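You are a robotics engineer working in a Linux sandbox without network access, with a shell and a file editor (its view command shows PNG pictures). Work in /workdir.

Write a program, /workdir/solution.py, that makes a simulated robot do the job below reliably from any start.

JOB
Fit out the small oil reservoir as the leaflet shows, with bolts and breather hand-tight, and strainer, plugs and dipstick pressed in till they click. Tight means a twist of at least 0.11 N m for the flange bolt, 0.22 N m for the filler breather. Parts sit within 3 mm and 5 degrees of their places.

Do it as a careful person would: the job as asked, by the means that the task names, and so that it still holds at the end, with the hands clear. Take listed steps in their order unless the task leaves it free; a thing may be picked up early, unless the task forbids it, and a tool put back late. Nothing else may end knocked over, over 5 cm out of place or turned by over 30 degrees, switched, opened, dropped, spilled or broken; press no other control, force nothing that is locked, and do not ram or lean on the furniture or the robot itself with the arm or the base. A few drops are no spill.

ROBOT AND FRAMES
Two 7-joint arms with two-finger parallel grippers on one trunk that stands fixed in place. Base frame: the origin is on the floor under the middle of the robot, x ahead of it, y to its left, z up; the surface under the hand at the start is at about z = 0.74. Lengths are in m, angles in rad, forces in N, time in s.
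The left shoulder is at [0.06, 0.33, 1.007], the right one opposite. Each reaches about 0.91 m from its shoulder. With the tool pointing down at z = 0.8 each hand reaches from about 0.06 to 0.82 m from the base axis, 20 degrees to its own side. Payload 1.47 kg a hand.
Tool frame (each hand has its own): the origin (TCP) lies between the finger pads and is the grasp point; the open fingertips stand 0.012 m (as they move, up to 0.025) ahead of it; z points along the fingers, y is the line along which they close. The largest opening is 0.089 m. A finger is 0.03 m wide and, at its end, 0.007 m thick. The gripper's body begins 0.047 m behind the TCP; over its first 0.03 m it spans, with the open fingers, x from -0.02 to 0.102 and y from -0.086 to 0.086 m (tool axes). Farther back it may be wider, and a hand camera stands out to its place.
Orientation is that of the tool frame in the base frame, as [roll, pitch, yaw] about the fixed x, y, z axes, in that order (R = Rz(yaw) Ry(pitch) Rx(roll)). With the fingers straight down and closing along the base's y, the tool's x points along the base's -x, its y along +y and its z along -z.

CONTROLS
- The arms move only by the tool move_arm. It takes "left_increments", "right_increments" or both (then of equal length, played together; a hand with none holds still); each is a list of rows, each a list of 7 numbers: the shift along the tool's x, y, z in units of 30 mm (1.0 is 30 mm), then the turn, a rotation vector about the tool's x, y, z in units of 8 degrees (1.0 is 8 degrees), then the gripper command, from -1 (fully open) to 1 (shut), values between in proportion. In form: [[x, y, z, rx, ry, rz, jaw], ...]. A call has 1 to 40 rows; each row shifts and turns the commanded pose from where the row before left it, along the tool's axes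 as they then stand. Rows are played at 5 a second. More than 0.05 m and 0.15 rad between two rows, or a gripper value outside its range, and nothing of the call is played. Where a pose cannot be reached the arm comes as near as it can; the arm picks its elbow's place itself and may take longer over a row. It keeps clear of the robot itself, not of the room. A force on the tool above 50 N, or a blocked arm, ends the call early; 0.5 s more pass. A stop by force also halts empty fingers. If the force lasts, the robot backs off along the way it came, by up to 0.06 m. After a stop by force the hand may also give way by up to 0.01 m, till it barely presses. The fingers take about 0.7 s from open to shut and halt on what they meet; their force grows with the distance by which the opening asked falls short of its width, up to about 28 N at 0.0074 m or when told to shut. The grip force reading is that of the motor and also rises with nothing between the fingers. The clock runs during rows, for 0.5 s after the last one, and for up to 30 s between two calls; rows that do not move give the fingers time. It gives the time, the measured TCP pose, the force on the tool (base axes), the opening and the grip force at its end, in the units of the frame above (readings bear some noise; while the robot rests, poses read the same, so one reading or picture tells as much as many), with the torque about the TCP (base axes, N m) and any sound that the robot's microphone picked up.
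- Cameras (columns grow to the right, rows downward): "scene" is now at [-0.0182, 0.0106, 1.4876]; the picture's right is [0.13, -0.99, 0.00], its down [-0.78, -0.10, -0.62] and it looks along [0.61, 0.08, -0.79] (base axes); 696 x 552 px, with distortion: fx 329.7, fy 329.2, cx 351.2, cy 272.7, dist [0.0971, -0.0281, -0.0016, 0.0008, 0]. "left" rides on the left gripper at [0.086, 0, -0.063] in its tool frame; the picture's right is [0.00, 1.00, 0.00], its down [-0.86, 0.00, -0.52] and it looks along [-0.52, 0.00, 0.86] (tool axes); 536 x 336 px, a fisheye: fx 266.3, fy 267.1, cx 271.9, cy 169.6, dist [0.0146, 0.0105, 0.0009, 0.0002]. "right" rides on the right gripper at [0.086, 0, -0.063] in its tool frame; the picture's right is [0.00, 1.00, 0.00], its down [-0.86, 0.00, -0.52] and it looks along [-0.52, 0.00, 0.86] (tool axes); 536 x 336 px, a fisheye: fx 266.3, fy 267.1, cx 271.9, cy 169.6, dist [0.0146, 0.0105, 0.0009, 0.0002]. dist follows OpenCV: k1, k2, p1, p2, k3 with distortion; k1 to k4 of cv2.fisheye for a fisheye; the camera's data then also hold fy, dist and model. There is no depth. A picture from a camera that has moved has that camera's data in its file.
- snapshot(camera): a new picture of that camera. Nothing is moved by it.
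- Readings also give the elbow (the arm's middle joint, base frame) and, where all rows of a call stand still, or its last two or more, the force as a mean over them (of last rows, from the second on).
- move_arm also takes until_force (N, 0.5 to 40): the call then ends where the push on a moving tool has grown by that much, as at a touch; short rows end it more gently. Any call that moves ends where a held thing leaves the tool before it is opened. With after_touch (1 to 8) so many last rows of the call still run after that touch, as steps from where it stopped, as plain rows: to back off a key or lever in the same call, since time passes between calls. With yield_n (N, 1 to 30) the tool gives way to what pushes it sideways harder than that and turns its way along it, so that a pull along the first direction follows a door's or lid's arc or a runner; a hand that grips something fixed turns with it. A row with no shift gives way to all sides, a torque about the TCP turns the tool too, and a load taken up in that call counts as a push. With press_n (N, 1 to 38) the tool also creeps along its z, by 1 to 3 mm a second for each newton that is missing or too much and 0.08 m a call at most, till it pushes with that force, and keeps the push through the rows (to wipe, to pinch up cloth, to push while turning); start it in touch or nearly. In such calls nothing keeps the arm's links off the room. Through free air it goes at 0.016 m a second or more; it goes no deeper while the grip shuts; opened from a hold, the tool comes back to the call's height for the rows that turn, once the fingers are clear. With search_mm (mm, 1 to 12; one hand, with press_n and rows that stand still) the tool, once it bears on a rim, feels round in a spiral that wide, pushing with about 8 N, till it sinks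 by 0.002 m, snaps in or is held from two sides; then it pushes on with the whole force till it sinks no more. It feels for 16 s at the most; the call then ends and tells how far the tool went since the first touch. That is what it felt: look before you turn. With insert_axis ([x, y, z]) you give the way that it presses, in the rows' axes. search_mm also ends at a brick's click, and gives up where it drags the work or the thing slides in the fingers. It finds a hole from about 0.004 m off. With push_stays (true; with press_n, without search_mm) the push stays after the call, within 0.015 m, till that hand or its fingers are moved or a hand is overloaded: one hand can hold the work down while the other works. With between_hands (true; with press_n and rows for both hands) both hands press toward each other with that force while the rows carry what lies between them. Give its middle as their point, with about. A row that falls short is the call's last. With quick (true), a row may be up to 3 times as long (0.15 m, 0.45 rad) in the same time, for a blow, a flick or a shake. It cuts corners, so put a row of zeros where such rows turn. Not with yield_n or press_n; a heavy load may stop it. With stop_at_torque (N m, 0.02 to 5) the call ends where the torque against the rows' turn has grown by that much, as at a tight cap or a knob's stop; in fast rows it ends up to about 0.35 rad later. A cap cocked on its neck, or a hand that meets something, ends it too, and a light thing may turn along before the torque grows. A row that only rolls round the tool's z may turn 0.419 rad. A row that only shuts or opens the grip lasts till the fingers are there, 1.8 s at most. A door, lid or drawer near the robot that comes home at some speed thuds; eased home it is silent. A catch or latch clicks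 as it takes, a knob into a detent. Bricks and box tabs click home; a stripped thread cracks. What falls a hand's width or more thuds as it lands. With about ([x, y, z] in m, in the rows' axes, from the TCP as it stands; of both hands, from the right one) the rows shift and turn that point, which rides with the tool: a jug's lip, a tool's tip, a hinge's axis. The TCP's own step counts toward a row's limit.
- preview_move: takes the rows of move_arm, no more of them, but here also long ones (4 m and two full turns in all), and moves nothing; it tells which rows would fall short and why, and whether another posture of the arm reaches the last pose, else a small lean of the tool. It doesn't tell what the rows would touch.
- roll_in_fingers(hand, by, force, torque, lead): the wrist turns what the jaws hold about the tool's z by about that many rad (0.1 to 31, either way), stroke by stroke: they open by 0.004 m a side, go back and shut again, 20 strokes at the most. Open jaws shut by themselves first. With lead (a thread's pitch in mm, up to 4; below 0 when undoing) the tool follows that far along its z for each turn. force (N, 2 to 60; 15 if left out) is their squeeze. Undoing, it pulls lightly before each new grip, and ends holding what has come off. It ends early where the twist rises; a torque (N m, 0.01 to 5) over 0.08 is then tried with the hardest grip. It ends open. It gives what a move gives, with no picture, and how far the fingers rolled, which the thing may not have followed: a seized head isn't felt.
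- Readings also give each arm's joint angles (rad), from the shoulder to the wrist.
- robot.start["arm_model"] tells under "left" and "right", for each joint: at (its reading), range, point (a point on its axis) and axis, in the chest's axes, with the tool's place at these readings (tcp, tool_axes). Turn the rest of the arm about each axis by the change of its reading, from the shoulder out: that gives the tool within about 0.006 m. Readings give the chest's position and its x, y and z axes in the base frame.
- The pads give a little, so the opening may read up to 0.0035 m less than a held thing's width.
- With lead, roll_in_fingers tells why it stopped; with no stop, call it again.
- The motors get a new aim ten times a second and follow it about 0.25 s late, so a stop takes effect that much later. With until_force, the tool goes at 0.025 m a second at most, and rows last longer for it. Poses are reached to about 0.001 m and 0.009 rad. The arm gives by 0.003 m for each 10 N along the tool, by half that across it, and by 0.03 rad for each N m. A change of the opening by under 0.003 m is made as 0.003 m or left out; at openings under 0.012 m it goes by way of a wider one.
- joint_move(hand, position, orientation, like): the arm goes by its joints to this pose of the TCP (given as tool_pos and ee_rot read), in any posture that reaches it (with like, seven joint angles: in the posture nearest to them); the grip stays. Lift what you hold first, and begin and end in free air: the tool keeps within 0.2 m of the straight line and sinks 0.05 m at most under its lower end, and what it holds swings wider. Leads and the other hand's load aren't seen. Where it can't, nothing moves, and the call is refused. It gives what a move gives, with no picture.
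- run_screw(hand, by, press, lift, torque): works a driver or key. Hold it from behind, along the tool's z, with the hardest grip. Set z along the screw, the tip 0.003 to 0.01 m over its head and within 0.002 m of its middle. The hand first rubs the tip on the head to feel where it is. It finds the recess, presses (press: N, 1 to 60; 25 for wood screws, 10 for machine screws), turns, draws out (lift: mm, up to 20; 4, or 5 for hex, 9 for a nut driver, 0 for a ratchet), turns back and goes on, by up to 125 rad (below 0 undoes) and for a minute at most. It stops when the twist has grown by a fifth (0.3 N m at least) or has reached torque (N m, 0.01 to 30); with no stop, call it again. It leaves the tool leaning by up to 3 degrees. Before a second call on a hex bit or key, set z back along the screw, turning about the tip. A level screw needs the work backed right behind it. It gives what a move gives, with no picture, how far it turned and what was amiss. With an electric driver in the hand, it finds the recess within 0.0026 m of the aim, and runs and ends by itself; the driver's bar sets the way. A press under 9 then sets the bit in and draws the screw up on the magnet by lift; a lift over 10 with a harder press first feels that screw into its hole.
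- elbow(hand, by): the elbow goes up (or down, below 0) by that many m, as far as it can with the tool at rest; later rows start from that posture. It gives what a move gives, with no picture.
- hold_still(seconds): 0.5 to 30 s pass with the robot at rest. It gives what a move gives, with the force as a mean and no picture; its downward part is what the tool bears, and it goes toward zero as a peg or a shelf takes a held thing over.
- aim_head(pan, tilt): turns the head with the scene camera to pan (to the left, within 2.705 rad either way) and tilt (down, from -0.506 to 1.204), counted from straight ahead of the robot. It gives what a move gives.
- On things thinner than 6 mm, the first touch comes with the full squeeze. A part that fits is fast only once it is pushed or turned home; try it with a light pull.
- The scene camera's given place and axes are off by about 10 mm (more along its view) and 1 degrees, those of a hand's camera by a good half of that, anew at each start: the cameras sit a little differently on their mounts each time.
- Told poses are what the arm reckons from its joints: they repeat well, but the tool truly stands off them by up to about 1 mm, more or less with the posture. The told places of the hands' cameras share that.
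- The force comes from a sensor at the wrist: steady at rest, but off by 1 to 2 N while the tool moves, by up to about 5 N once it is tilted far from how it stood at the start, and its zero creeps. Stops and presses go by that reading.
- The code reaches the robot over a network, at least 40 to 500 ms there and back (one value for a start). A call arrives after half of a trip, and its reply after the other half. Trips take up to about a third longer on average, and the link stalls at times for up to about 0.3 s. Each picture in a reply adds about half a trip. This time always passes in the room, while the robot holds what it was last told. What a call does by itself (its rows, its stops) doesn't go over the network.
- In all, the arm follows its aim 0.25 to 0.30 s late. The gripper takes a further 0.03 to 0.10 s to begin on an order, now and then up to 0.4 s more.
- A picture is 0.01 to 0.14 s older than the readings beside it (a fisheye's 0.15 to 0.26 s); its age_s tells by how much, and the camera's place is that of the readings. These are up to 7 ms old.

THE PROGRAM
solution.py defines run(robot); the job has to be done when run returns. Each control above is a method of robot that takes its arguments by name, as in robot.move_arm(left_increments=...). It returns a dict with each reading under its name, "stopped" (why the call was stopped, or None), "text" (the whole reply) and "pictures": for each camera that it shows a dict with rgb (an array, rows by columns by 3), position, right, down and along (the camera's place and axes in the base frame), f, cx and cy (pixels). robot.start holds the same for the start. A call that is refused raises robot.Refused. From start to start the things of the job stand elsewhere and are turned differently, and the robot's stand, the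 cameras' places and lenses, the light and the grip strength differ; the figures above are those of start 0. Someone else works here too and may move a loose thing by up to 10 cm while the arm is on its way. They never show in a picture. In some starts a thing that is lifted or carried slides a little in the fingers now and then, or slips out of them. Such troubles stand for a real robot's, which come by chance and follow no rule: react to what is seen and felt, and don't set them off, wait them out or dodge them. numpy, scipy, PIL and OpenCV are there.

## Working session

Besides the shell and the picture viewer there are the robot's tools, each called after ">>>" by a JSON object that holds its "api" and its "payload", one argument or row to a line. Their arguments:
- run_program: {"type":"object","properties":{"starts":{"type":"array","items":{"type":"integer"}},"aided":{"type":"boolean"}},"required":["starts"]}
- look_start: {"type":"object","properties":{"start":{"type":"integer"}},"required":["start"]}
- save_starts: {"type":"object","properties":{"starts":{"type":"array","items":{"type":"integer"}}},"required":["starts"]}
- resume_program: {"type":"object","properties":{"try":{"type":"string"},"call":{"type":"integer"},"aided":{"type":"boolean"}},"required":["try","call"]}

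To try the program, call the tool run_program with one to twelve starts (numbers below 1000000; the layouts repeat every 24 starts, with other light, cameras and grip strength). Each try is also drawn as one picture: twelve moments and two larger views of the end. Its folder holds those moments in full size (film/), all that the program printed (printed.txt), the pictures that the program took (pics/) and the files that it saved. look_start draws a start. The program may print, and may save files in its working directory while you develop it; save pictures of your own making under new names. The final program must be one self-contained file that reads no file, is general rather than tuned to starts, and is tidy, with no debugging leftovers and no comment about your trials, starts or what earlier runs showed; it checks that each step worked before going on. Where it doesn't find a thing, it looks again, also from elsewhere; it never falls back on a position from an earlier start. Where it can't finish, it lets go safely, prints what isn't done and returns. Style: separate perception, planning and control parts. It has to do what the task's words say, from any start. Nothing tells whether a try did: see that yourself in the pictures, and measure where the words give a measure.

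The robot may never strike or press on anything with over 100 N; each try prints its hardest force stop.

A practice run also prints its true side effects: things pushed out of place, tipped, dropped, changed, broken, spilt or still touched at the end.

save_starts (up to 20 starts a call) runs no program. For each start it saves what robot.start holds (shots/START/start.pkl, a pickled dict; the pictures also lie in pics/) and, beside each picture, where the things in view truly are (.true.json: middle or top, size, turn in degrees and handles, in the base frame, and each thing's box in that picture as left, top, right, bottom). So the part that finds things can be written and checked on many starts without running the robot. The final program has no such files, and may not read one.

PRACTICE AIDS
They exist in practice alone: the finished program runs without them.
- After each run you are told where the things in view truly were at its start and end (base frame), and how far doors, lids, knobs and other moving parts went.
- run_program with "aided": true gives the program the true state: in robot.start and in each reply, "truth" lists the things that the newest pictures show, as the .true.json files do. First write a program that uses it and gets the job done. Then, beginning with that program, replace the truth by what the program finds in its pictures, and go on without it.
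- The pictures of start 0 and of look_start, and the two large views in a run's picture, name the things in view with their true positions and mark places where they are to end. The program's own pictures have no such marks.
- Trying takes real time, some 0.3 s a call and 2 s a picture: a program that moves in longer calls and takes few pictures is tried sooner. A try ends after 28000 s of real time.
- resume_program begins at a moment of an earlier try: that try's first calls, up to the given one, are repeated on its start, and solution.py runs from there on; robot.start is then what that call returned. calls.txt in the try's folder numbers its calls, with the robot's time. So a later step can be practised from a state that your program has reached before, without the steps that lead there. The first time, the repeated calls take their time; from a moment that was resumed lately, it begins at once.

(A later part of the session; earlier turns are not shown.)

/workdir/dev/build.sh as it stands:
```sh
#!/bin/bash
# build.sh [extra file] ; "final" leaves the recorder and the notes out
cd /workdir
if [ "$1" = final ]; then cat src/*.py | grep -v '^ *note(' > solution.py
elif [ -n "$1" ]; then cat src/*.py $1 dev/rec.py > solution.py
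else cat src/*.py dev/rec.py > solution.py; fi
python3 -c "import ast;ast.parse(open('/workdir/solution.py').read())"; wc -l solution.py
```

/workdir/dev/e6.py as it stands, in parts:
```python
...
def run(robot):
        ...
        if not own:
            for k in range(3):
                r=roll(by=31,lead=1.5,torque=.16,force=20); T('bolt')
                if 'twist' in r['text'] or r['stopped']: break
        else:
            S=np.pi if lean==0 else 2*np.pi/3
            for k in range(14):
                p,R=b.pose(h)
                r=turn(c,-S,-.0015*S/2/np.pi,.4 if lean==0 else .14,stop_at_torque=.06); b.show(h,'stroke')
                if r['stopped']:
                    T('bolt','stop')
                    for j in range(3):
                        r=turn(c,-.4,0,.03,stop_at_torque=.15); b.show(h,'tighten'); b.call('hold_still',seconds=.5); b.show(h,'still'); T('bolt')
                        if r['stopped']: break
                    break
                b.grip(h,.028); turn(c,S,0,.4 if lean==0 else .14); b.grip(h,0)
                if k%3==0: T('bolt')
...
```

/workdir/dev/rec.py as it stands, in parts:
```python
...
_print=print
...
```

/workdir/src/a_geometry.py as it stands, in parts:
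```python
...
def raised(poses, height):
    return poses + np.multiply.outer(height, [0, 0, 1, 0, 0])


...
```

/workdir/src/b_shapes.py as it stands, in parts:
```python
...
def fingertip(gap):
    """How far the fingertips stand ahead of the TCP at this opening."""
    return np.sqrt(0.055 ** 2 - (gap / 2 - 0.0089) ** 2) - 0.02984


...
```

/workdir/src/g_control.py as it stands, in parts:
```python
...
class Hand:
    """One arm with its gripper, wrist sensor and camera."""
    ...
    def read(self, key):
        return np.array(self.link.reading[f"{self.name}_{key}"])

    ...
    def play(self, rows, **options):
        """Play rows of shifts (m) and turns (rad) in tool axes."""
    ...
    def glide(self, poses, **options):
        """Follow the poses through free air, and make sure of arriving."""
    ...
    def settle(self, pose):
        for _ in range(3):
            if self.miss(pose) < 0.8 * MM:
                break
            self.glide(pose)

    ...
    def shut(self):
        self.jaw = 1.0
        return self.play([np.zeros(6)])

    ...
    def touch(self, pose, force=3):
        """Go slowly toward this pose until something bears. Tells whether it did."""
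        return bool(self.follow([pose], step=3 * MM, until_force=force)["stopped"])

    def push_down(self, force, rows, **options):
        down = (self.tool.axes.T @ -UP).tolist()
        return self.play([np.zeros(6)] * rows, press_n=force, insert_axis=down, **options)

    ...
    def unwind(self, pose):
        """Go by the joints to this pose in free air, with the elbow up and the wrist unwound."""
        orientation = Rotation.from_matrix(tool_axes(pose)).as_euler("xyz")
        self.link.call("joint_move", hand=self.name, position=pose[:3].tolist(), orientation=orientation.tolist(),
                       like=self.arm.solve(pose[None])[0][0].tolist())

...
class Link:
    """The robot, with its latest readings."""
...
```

```bash
cd /workdir && cat dev/base.py | cut -c1-220 | head -90; for r in 009 010 012 013; do echo == $r; grep -h -A4 'pressed\|press ' runs/${r}_start2/printed.txt | cut -c1-200 | head -24; done
```

```text
import numpy as np, pickle, cv2
from scipy.spatial.transform import Rotation as Rot
DOWN=np.diag([-1.,1,-1])
def Rz(a): return Rot.from_rotvec([0,0,a]).as_matrix()
def Ry(a): return Rot.from_rotvec([0,a,0]).as_matrix()
def Rx(a): return Rot.from_rotvec([a,0,0]).as_matrix()
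def tool(yaw,pitch=0,roll=0): return Rz(yaw)@DOWN@Ry(pitch)@Rx(roll)
class Kin:
    def __init__(s,m,chest):
        s.at=np.array(m['at']); s.rng=np.array(m['range']); s.pt=np.array(m['point'])+chest; s.ax=np.array(m['axis']); s.ax/=np.linalg.norm(s.ax,axis=1)[:,None]
        s.tcp=np.array(m['tcp'])+chest; s.R0=Rot.from_matrix(np.array(m['tool_axes']).T).as_matrix()
    def fk(s,q):
        R=np.eye(3); t=np.zeros(3); P=[];A=[]
        Rs=Rot.from_rotvec(s.ax*(q-s.at)[:,None]).as_matrix()
        for i in range(7):
            P.append(R@s.pt[i]+t); A.append(R@s.ax[i])
            t=t+R@(s.pt[i]-Rs[i]@s.pt[i]); R=R@Rs[i]
        return R@s.tcp+t,R@s.R0,np.array(P),np.array(A)
class Bot:
    def __init__(s,robot):
        s.r=robot; s.last=robot.start; s.jaw={'left':-1,'right':-1}; s.log=[]; s.n=0
    def call(s,name,**k):
        s.n+=1
        r=getattr(s.r,name)(**k)
        if 'clock' in r: s.last=r
        if r.get('stopped'): print('  call',s.n,name,'stopped:',r['stopped'].split('; the commanded')[0])
        return r
    def pose(s,h): return np.array(s.last[h+'_tool_pos']),Rot.from_euler('xyz',s.last[h+'_ee_rot']).as_matrix()
    def q(s,h): return np.array(s.last[h+'_joint angles'])
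    def rows(s,h,p,R,step=0.04,turn=0.13):
        p0,R0=s.pose(h); w=Rot.from_matrix(R0.T@R).as_rotvec()
        n=int(max(1,np.ceil(np.linalg.norm(p-p0)/step),np.ceil(np.linalg.norm(w)/turn)))
        out=[]
        for i in range(n):
            Ri=R0@Rot.from_rotvec(w*i/n).as_matrix()
            out.append([*(Ri.T@(p-p0)/n/0.03),*(w/n/np.radians(8)),s.jaw[h]])
        return [[float(v) for v in r] for r in out]
    def line(s,h,p,R=None,step=0.04,**k):
        if R is None: R=s.pose(h)[1]
        rows=s.rows(h,np.array(p,float),R,step)
        for i in range(0,len(rows),40):
            r=s.call('move_arm',**{h+'_increments':rows[i:i+40]},**k)
            if r['stopped']: break
        return r
    def jm(s,h,p,R,like=None):
        k={} if like is None else {'like':[float(v) for v in like]}
        return s.call('joint_move',hand=h,position=[float(v) for v in p],orientation=[float(v) for v in Rot.from_matrix(R).as_euler('xyz')],**k)
    def grip(s,h,gap):
        s.jaw[h]=float(np.clip(1-2*gap/0.0887,-1,1))
        return s.call('move_arm',**{h+'_increments':[[0,0,0,0,0,0,s.jaw[h]]]})
    def snap(s,h,tag=''):
        r=s.call('snapshot',camera=h)
        d=dict(pic=r['pictures'][h],cam=h,tag=tag,truth=r.get('truth'),state={k:v for k,v in s.last.items() if k not in('pictures','truth')},n=s.n)
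        s.log.append(d); return d
    def save(s): pickle.dump(s.log,open('log.pkl','wb'))
    def show(s,h,tag=''):
        r=s.last; print(s.n,tag,r['clock'],r[h+'_tool_pos'],r[h+'_ee_rot'],'F',r[h+'_wrist_force'],'T',r[h+'_torque'],'gap',r[h+'_finger_gap'],r[h+'_finger_force'],'q',r[h+'_joint angles'],{k:v for k,v in r.items() if v 
CAMP=np.array([0.086,0,-0.063]); CAMD=np.array([-0.518,0,0.855])
def view(target,dist,yaw,pitch=0):
    R=tool(yaw,pitch); return np.array(target)-R@(CAMP+CAMD*dist),R
def ik(K,p,R,q0,rest=None,it=120):
    q=np.array(q0,float)
    for i in range(it):
        pp,RR,P,A=K.fk(q); e=np.r_[p-pp,.3*Rot.from_matrix(R@RR.T).as_rotvec()]
        J=np.r_[np.cross(A,pp-P).T,.3*A.T]; Ji=J.T@np.linalg.inv(J@J.T+1e-4*np.eye(6)); dq=Ji@e
        if rest is not None and i<it-20: dq+=(np.eye(7)-Ji@J)@(np.array([0,0,1,0,.1,0,0])*(rest-q))*.4
        m=np.abs(dq).max(); q=np.clip(q+dq*min(1,.3/max(m,1e-9)),K.rng[:,0]+.03,K.rng[:,1]-.03)
        if m<1e-4: break
    return q,np.linalg.norm(e)
def posture(K,h,p,R):
    sy=K.pt[0][1]; sg=K.ax[0][2]; az=np.arctan2(p[1]-sy,p[0]-.06); best=None
    for j7 in(0,-2.2,2.2):
        q,e=ik(K,p,R,[sg*az,0,0,1.9,0,1.1,j7],np.zeros(7)); c=e*1000+abs(q[2])+.3*abs(q[4])
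        if best is None or c<best[0]: best=(c,q,e)
    return best[1],best[2]
def jgo(b,h,p,R):
    K=Kin(b.r.start['arm_model'][h] if 'arm_model' in b.r.start else pickle.load(open('/workdir/shots/2/start.pkl','rb'))['arm_model'][h],np.array([0,0,1.007]))
    q,e=posture(K,h,np.array(p,float),R)
    if e>1e-3: print('ik err',e)
    r=b.jm(h,p,R,q); print('   like',np.round(q,2),'got',b.q(h)); return r
def tip(g): return .0122+np.sqrt(.055**2-(g/2-.0089)**2)-.04204
def down(b,h,d,f=4,step=.01,**k):
    p,R=b.pose(h); r=b.line(h,p-[0,0,d],R,step=step,until_force=f,**k); b.show(h,'down'); return r
def up(b,h,d): p,R=b.pose(h); return b.line(h,p+[0,0,d],R)
def press(b,h,n,rows=5,**k):
    r=b.call('move_arm',**{h+'_increments':[[0,0,0,0,0,0,b.jaw[h]]]*rows},press_n=n,**k); b.show(h,'press'); return r
def exact(b,h,p,R,step=.04):
    b.line(h,p,R,step); b.line(h,p,R)
def truth(b,name,src=None): return [t for t in (src or pickle.load(open('/workdir/tmp/truth2.pkl','rb'))) if t['name']==name]
TK=np.array([.4700,-.0095,0])
== 009
39 press 58.2 [0.4703, -0.0112, 0.8822] [-3.142, 0.0, 1.569] F [-9.6, 6.6, 28.5] T [0.21, 0.43, 0.06] gap 0.0248 27.9 q [0.11, 0.372, 0.644, 1.901, -0.269, 0.958, 2.449] {'heard': 'snap'}
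[{'name': 'suction strainer', 'centre': [0.47, -0.01, 0.832], 'size': [0.042, 0.042, 0.08], 'yaw': -72.0, 'tilt': 0, 'foot_top_z': [0.792, 0.872]}]
call 48
49 gasket 70.8 [0.4749, 0.2417, 0.7745] [3.138, -0.002, 1.555] F [0.0, -0.1, 0.1] T [0.04, 0.03, 0.01] gap 0.026 28.3 q [-0.162, 0.227, 0.36, 2.419, -0.169, 0.513, 1.89] {}
50 lifted 72.7 [0.4754, 0.2418, 0.9448] [-3.141, -0.002, 1.555] F [0.0, 0.0, -0.3] T [0.0, 0.01, 0.01] gap 0.026 28.0 q [-0.18, -0.133, 0.377, 2.243, 0.054, 1.023, 1.721] {}
== 010
131 press 333.3 [0.5211, -0.0573, 0.9152] [-3.14, 0.001, 1.567] F [-0.7, 0.0, 0.2] T [-0.06, 0.0, -0.01] gap 0.0167 28.0 q [0.85, 0.283, -0.347, 1.855, 0.112, 1.025, -1.11] {'the right tool went since
      down [([0.521, -0.057, 0.887], -30.0, 0, [0.875, 0.898])]
call 132
  call 133 roll_in_fingers stopped: the twist at the wrist rose to the torque asked for
133 roll 403.3 [0.5209, -0.0564, 0.9101] [-3.141, -0.002, -0.644] F [0.1, -0.1, 0.2] T [0.01, 0.02, 0.0] gap 0.026 0.1 q [0.935, 0.298, -0.44, 1.864, 0.145, 1.012, 1.079] {'fingers rolled': 18.727, 's
--
207 press 544.0 [0.514, -0.1136, 0.9116] [3.138, -0.005, 1.574] F [-11.7, -6.2, 29.9] T [-0.28, 0.44, 0.0] gap 0.0245 27.8 q [0.661, 0.169, -0.229, 2.005, 0.051, 0.965, -1.168] {'heard': 'snap', 'stop
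      done [([0.514, -0.114, 0.886], -79.0, 0, [0.874, 0.898])]
      pre [([0.614, -0.064, 0.752], -77.0, 0, [0.74, 0.764])]
216 grip red 558.1 [0.6139, -0.0647, 0.778] [-3.14, 0.001, 0.0] F [0.5, 0.9, 0.4] T [-0.15, 0.08, 0.0] gap 0.0195 28.1 q [0.688, 0.738, -0.302, 1.58, 0.271, 0.866, 0.284] {'stops so far': '2, the hard
217 lifted 560.8 [0.6137, -0.0627, 0.9997] [3.138, -0.004, -0.002] F [0.6, 0.5, 0.2] T [-0.08, 0.09, 0.0] gap 0.0195 28.0 q [0.709, 0.531, -0.372, 1.26, 0.183, 1.382, 0.351] {'stops so far': '2, the h
--
225 press 573.1 [0.4262, -0.1128, 0.9154] [3.138, -0.003, 1.569] F [-10.3, -8.0, 29.9] T [-0.39, 0.46, 0.0] gap 0.0195 28.1 q [0.744, -0.086, -0.206, 2.292, -0.019, 0.927, -1.019] {'stops so far': '2,
      done [([0.426, -0.113, 0.89], 12.0, 4, [0.877, 0.903])]
call 228
      pre [([0.476, -0.173, 0.808], -91.0, 0, [0.752, 0.864])]
234 grip dipstick 583.2 [0.4767, -0.1725, 0.8756] [3.14, 0.003, 1.571] F [0.6, 0.5, 0.1] T [-0.07, 0.1, 0.0] gap 0.0239 27.9 q [0.635, 0.045, -0.274, 2.272, 0.01, 0.826, -1.216] {'stops so far': '2, t
--
243 press 596.9 [0.4671, 0.106, 0.9302] [3.135, -0.023, 1.585] F [1.0, 15.7, 5.4] T [-0.01, 0.08, 0.06] gap 0.0239 28.2 q [0.869, 0.44, -0.066, 1.569, 0.042, 1.114, -0.794] {'stops so far': '2, the ha
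      done []
== 012
18 press 29.6 [0.4293, -0.1127, 0.9287] [3.136, -0.004, 1.564] F [-2.2, -4.1, 14.6] T [-0.11, 0.14, 0.0] gap 0.0 23.2 q [0.702, -0.098, -0.168, 2.265, -0.019, 0.965, -1.018] {}
19 press 31.9 [0.4295, -0.1128, 0.9284] [3.133, -0.007, 1.564] F [-4.0, -4.8, 23.0] T [-0.14, 0.21, 0.01] gap 0.0 23.0 q [0.702, -0.098, -0.168, 2.269, -0.019, 0.96, -1.019] {}
20 press 34.3 [0.4299, -0.1129, 0.928] [3.133, -0.005, 1.564] F [-6.5, -6.4, 28.7] T [-0.2, 0.29, 0.01] gap 0.0 22.9 q [0.7, -0.096, -0.166, 2.267, -0.019, 0.96, -1.019] {}
21 press 36.6 [0.4301, -0.1128, 0.9279] [3.133, -0.005, 1.564] F [-7.9, -7.3, 32.5] T [-0.26, 0.34, 0.0] gap 0.0 23.1 q [0.7, -0.094, -0.166, 2.265, -0.019, 0.96, -1.019] {}
22 press 39.0 [0.4303, -0.1127, 0.9277] [3.133, -0.005, 1.564] F [-9.9, -8.8, 37.6] T [-0.3, 0.42, 0.01] gap 0.0 22.8 q [0.7, -0.094, -0.166, 2.265, -0.019, 0.958, -1.019] {}
      done [([0.427, -0.114, 0.891], 12.0, 9, [0.877, 0.905])]
28 grip blue 49.3 [0.4642, -0.4872, 0.779] [-3.142, -0.005, -0.004] F [0.4, -0.4, -0.3] T [0.05, 0.06, 0.0] gap 0.0245 27.7 q [0.143, 0.255, -0.497, 2.382, 0.239, 0.543, -0.545] {}
  call 33 move_arm stopped: stopped in row 4 (right hand): the force on the tool changed by as much as was asked
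33 down 58.2 [0.5141, -0.1144, 0.9204] [3.141, 0.003, 1.569] F [0.8, 0.2, -0.7] T [0.0, 0.03, 0.01] gap 0.0245 27.6 q [0.562, 0.157, -0.122, 1.99, 0.019, 0.997, -1.14] {}
--
35 press 60.8 [0.5137, -0.1145, 0.9171] [3.134, -0.004, 1.567] F [-1.5, -2.0, 15.1] T [0.06, 0.07, 0.01] gap 0.0245 28.2 q [0.559, 0.155, -0.12, 2.004, 0.023, 0.977, -1.141] {}
36 press 63.2 [0.5138, -0.1147, 0.9123] [3.133, -0.005, 1.567] F [-1.4, -1.2, 21.7] T [0.0, 0.1, 0.01] gap 0.0245 28.2 q [0.557, 0.161, -0.119, 2.012, 0.024, 0.96, -1.143] {'heard': 'snap'}
      done [([0.514, -0.114, 0.886], -79.0, 0, [0.874, 0.898])]
43 grip dipstick 72.1 [0.4756, -0.1732, 0.8748] [3.136, -0.002, 1.578] F [0.6, -0.2, 0.3] T [0.04, 0.08, 0.0] gap 0.0239 27.6 q [0.496, 0.037, -0.134, 2.285, 0.007, 0.813, -1.223] {}
      over [([0.47, 0.093, 0.946], -91.0, 0, [0.89, 1.002])]
  call 49 move_arm stopped: stopped in row 25 (right hand): the force on the tool changed by as much as was asked
--
51 press 88.4 [0.4703, 0.0943, 0.9218] [3.138, 0.0, 1.569] F [-4.4, -5.3, 15.2] T [-0.16, 0.22, 0.0] gap 0.0239 27.5 q [0.757, 0.442, 0.056, 1.587, -0.03, 1.114, -0.749] {}
52 press 90.7 [0.4702, 0.0943, 0.9208] [3.138, -0.002, 1.571] F [-7.3, -8.4, 22.8] T [-0.21, 0.32, 0.03] gap 0.0239 28.3 q [0.756, 0.44, 0.058, 1.592, -0.03, 1.108, -0.75] {'heard': 'snap'}
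      done [([0.47, 0.094, 0.854], -91.0, 0, [0.798, 0.91])]
== 013
194 press 388.0 [0.4262, -0.1139, 0.9182] [-3.136, 0.0, 1.571] F [0.4, -0.3, 15.3] T [-0.08, 0.05, 0.0] gap 0.0195 27.8 q [2.11, -0.763, -1.367, 2.224, -0.794, 1.239, -0.428] {}
       [([0.426, -0.114, 0.891], 13.0, 1)]
196 press 390.6 [0.426, -0.1138, 0.9171] [-3.14, -0.004, 1.571] F [0.1, -1.0, 22.5] T [-0.08, 0.04, 0.01] gap 0.0195 28.0 q [2.107, -0.763, -1.367, 2.231, -0.796, 1.23, -0.428] {}
       [([0.426, -0.114, 0.89], 13.0, 0)]
198 press 393.2 [0.426, -0.1141, 0.9117] [3.142, -0.005, 1.571] F [-1.3, -1.8, 27.4] T [0.02, 0.09, 0.0] gap 0.0195 27.4 q [2.108, -0.763, -1.379, 2.239, -0.805, 1.215, -0.426] {'heard': 'snap'}
       [([0.426, -0.114, 0.886], 13.0, 0)]
      done [([0.426, -0.114, 0.886], 13.0, 0)]
```

```bash
cd /workdir && cat > dev/e7.py <<'E'
def run(robot):
    link=Link(robot); h=Hand(link,'right'); l=Hand(link,'left'); l.unwind(l.home)
    def show(tag,r=None,full=False):
        _print(tag,link.reading['clock'],np.round(h.pose,4).tolist(),h.read('wrist_force').tolist(), r['text'][:900].replace('\n',' | ') if full else '')
    P=np.array([.44,-.06,.876+fingertip(0),0.,0.])
    h.shut(); h.unwind(raised(P,.08)); h.glide(raised(P,.01))
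    for opts in ({'yield_n':1},{}):
        h.settle(raised(P,.006)); h.touch(raised(P,-.006)); show('touched')
        for f in (15,22,28):
            r=h.push_down(f,8,**opts); show('press %d'%f,r,f==28)
        r=h.play([np.zeros(6)]); show('zero',r,True)
        for i in range(3):
            r=h.play([np.array([0,0,-.004,0,0,0])]); show('up 4')
        r=h.play([np.array([0,0,-.03,0,0,0])]); show('up 30')
    h.glide(raised(P,.1))
    for a,n,o in ((.41,6,{}),(-.41,11,{}),(.41,11,{'stop_at_torque':.2}),(-.44,10,{'quick':True})):
        r=h.play([np.array([0,0,0,0,0,a])]*n,**o); show('roll %s'%o)
E
dev/build.sh dev/e7.py
```

```text
2084 solution.py
```

>>> {"api": "run_program", "payload": {
  "starts": [2],
  "aided": true
}}

```text
start 2: the program ran to its end; ended at 57 s after 31 calls; force stops 0; side effects: none; picture: runs/020_start2/film.png
truly, at the start (base frame, m): cork gasket middle [0.528, 0.241, 0.755], turned -91.0 degrees; cover plate middle [0.36, 0.259, 0.753], turned -179.0 degrees; filler screen middle [0.639, -0.129, 0.758], turned -71.0 degrees; suction strainer middle [0.454, 0.46, 0.761], turned 131.0 degrees; flange bolt middle [0.457, -0.404, 0.752], turned -48.0 degrees; flange bolt middle [0.257, -0.332, 0.752], turned -23.0 degrees; flange bolt middle [0.341, -0.445, 0.752], turned -93.0 degrees; flange bolt middle [0.33, -0.034, 0.752], turned 80.0 degrees; filler breather middle [0.3, 0.021, 0.763], turned -172.0 degrees; blue port plug middle [0.464, -0.487, 0.752], turned -169.0 degrees; dipstick middle [0.476, -0.173, 0.808], turned -91.0 degrees; gasket rest middle [0.528, 0.241, 0.747], turned -91.0 degrees; dipstick stand middle [0.476, -0.173, 0.79], turned -91.0 degrees; bolt holder middle [0.35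, -0.305, 0.751], turned -90.0 degrees; leaflet middle [0.756, 0.315, 0.873], turned -82.0 degrees
truly, at the end (base frame, m): cork gasket middle [0.528, 0.241, 0.755], turned -91.0 degrees; cover plate middle [0.36, 0.259, 0.753], turned -179.0 degrees; filler screen middle [0.639, -0.129, 0.758], turned -71.0 degrees; suction strainer middle [0.454, 0.46, 0.761], turned 131.0 degrees; flange bolt middle [0.457, -0.404, 0.752], turned -48.0 degrees; flange bolt middle [0.257, -0.332, 0.752], turned -23.0 degrees; flange bolt middle [0.341, -0.445, 0.752], turned -93.0 degrees; flange bolt middle [0.33, -0.034, 0.752], turned 80.0 degrees; filler breather middle [0.3, 0.021, 0.763], turned -172.0 degrees; blue port plug middle [0.464, -0.487, 0.752], turned -169.0 degrees; dipstick middle [0.476, -0.173, 0.808], turned -91.0 degrees; dipstick stand middle [0.476, -0.173, 0.79], turned -91.0 degrees; bolt holder middle [0.35, -0.305, 0.751], turned -90.0 degrees; gasket rest middle [0.528, 0.241, 0.747], turned -91.0 degrees
42, 0.0, 0.836] | left_wrist_force: [0.3, 0.2, -0.1] | left_mean force: [0.19, 0.25, -0.03] | left_torque: [-0.02, 0.04, 0.01] | left_finger_gap: 0.0887 | left_finger_force: 0.1 | left_joint angles: [-0.803, -0.602, -0.021, 2.197, -0.012, 1.546, 0.017] | left_elbow: [-0.026, 0.2431, 1.278] | right_tool_pos: [0.4404, -0.0593, 0.9008] | right_ee_rot: [-3.138, -0.002, 0.002] | right_wrist_force: [-11.8, -7.6, 29.1] | right_mean force: [-11.19, -7.38, 27.76] | right_torque: [-0.21, 0.41, -0.01] | right_finger_gap: 0.0 | right_finger_force: 22.2 | right_joint angles: [0.56, 0.068, 0.056, 2.162, -0.002, 0.908, 0.614] | right_elbow: [0.1199, -0.289, 1.296] | right joints allow a turn about the tool's z of: [2.443, -3.665] | chest position: [-0.0005, -0.0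, 1.0072] | chest axes: [[1.0, 0.0, 0.0007], [0.0, 1.0, 0.0001], [-0.0007, -0.0001, 1.0]] | head pan, tilt: [0.017
zero 39.3 [0.4404, -0.0593, 0.9008, 0.002, 0.002] [-11.7, -7.7, 29.3] clock: 39.3 | left_tool_pos: [0.2594, 0.5499, 1.1007] | left_ee_rot: [3.142, 0.0, 0.836] | left_wrist_force: [0.3, 0.3, 0.0] | left_mean force: [0.2, 0.25, -0.03] | left_torque: [-0.04, 0.05, 0.01] | left_finger_gap: 0.0887 | left_finger_force: 0.1 | left_joint angles: [-0.803, -0.602, -0.021, 2.197, -0.012, 1.546, 0.017] | left_elbow: [-0.026, 0.2431, 1.278] | right_tool_pos: [0.4404, -0.0593, 0.9008] | right_ee_rot: [-3.138, -0.002, 0.002] | right_wrist_force: [-11.7, -7.7, 29.3] | right_mean force: [-11.75, -7.8, 29.2] | right_torque: [-0.21, 0.42, 0.0] | right_finger_gap: 0.0 | right_finger_force: 22.3 | right_joint angles: [0.56, 0.068, 0.056, 2.162, -0.002, 0.908, 0.616] | right_elbow: [0.1199, -0.289, 1.296] | right joints allow a turn about the tool's z of: [2.443, -3.665] | chest position: [-0.0005, -0.0, 1.0072] | chest axes: [[1.0, 0.0, 0.0007], [0.0, 1.0, 0.0001], [-0.0007, -0.0001, 1.0]] | head pan, tilt: [0.017, 1.0]
up 4 40.3 [0.4404, -0.0594, 0.9008, 0.002, 0.002] [-8.2, -4.7, 20.6] 
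up 4 41.2 [0.4404, -0.0594, 0.9008, 0.002, 0.002] [-5.7, -2.9, 15.0] 
up 4 42.2 [0.4404, -0.0594, 0.9009, 0.002, 0.002] [-2.5, -0.5, 7.5] 
up 30 43.1 [0.4399, -0.0606, 0.9268, 0.002, 0.0] [0.1, -0.6, -0.5] 
roll {} 48.4 [0.44, -0.0593, 1.001, -2.47, 0.002] [0.3, 0.2, 0.0] 
roll {} 51.4 [0.441, -0.0594, 1.0009, 2.047, -0.005] [0.5, -0.2, 0.0] 
roll {'stop_at_torque': 0.2} 54.4 [0.4408, -0.059, 1.001, -2.464, 0.002] [0.1, 0.0, 0.0] 
roll {'quick': True} 57.1 [0.4392, -0.0587, 1.0009, 1.939, -0.003] [-0.6, 0.0, -0.4] 
[31] cpu 0 pictures 0
```

```bash
cd /workdir; sed -e 's/clock:.*right_joint angles/ .. /' runs/020_start2/printed.txt | cut -c1-330 | head -16; grep -o "'stopped': [^}]*" runs/020_start2/trace.txt | head -3
```

```text
touched 14.4 [0.4404, -0.0598, 0.9009, 0.002, 0.005] [-0.1, -0.1, 0.0] 
press 15 16.7 [0.4409, -0.0596, 0.9008, -0.007, -0.0] [-0.7, -1.1, 14.9] 
press 22 19.0 [0.4408, -0.0597, 0.9008, -0.007, 0.002] [0.5, 0.4, 21.5] 
press 28 21.4 [0.4408, -0.0597, 0.9008, -0.007, 0.002] [1.3, -0.8, 27.0]  .. : [0.571, 0.07, 0.047, 2.161, -0.003, 0.911, 0.627] | right_elbow: [0.1199, -0.2889, 1.296] | right joints allow a turn about the tool's z of: [2.443, -3.665] | chest position: [-0.0003, 0.0, 1.0071] | chest axes: [[1.0, 0.0, 0.0004], [0.0, 1.0, 0.0], [
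zero 22.3 [0.4408, -0.0597, 0.9008, -0.007, 0.002] [1.4, -0.8, 26.9]  .. : [0.571, 0.07, 0.047, 2.161, -0.003, 0.911, 0.627] | right_elbow: [0.1199, -0.2889, 1.296] | right joints allow a turn about the tool's z of: [2.443, -3.665] | chest position: [-0.0003, 0.0, 1.0071] | chest axes: [[1.0, 0.0, 0.0004], [0.0, 1.0, 0.0], [-0.0
up 4 23.3 [0.4407, -0.0597, 0.9008, -0.007, 0.002] [5.2, 1.4, 19.4] 
up 4 24.2 [0.4406, -0.0598, 0.9008, -0.007, 0.002] [7.3, 2.9, 14.3] 
up 4 25.1 [0.4391, -0.0608, 0.9011, -0.007, 0.0] [4.5, 2.6, 9.3] 
up 30 26.1 [0.4346, -0.0637, 0.9223, -0.0067, -0.019] [-0.1, -0.3, 0.0] 
touched 31.3 [0.4403, -0.0594, 0.9009, 0.002, 0.0] [0.3, -0.7, 0.2] 
press 15 33.7 [0.4404, -0.0593, 0.9008, 0.002, 0.002] [-5.6, -3.3, 14.5] 
press 22 36.0 [0.4404, -0.0593, 0.9008, 0.002, 0.002] [-8.8, -5.4, 22.0] 
press 28 38.4 [0.4404, -0.0593, 0.9008, 0.002, 0.002] [-11.8, -7.6, 29.1]  .. : [0.56, 0.068, 0.056, 2.162, -0.002, 0.908, 0.614] | right_elbow: [0.1199, -0.289, 1.296] | right joints allow a turn about the tool's z of: [2.443, -3.665] | chest position: [-0.0005, -0.0, 1.0072] | chest axes: [[1.0, 0.0, 0.0007], [0.0, 1.0, 0.0001
zero 39.3 [0.4404, -0.0593, 0.9008, 0.002, 0.002] [-11.7, -7.7, 29.3]  .. : [0.56, 0.068, 0.056, 2.162, -0.002, 0.908, 0.616] | right_elbow: [0.1199, -0.289, 1.296] | right joints allow a turn about the tool's z of: [2.443, -3.665] | chest position: [-0.0005, -0.0, 1.0072] | chest axes: [[1.0, 0.0, 0.0007], [0.0, 1.0, 0.0001], [
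up 4 40.3 [0.4404, -0.0594, 0.9008, 0.002, 0.002] [-8.2, -4.7, 20.6] 
up 4 41.2 [0.4404, -0.0594, 0.9008, 0.002, 0.002] [-5.7, -2.9, 15.0] 
'stopped': 'stopped in row 6 (right hand): the force on the tool changed by as much as was asked; the commanded pose now l', 'stopped in row 6 (right hand)': "the force on the tool changed by as much as was asked; the commanded pose now lies on the row's line, as far a"
'stopped': 'stopped in row 6 (right hand): the force on the tool changed by as much as was asked; the commanded pose now l', 'stopped in row 6 (right hand)': "the force on the tool changed by as much as was asked; the commanded pose now lies on the row's line, as far a"
```

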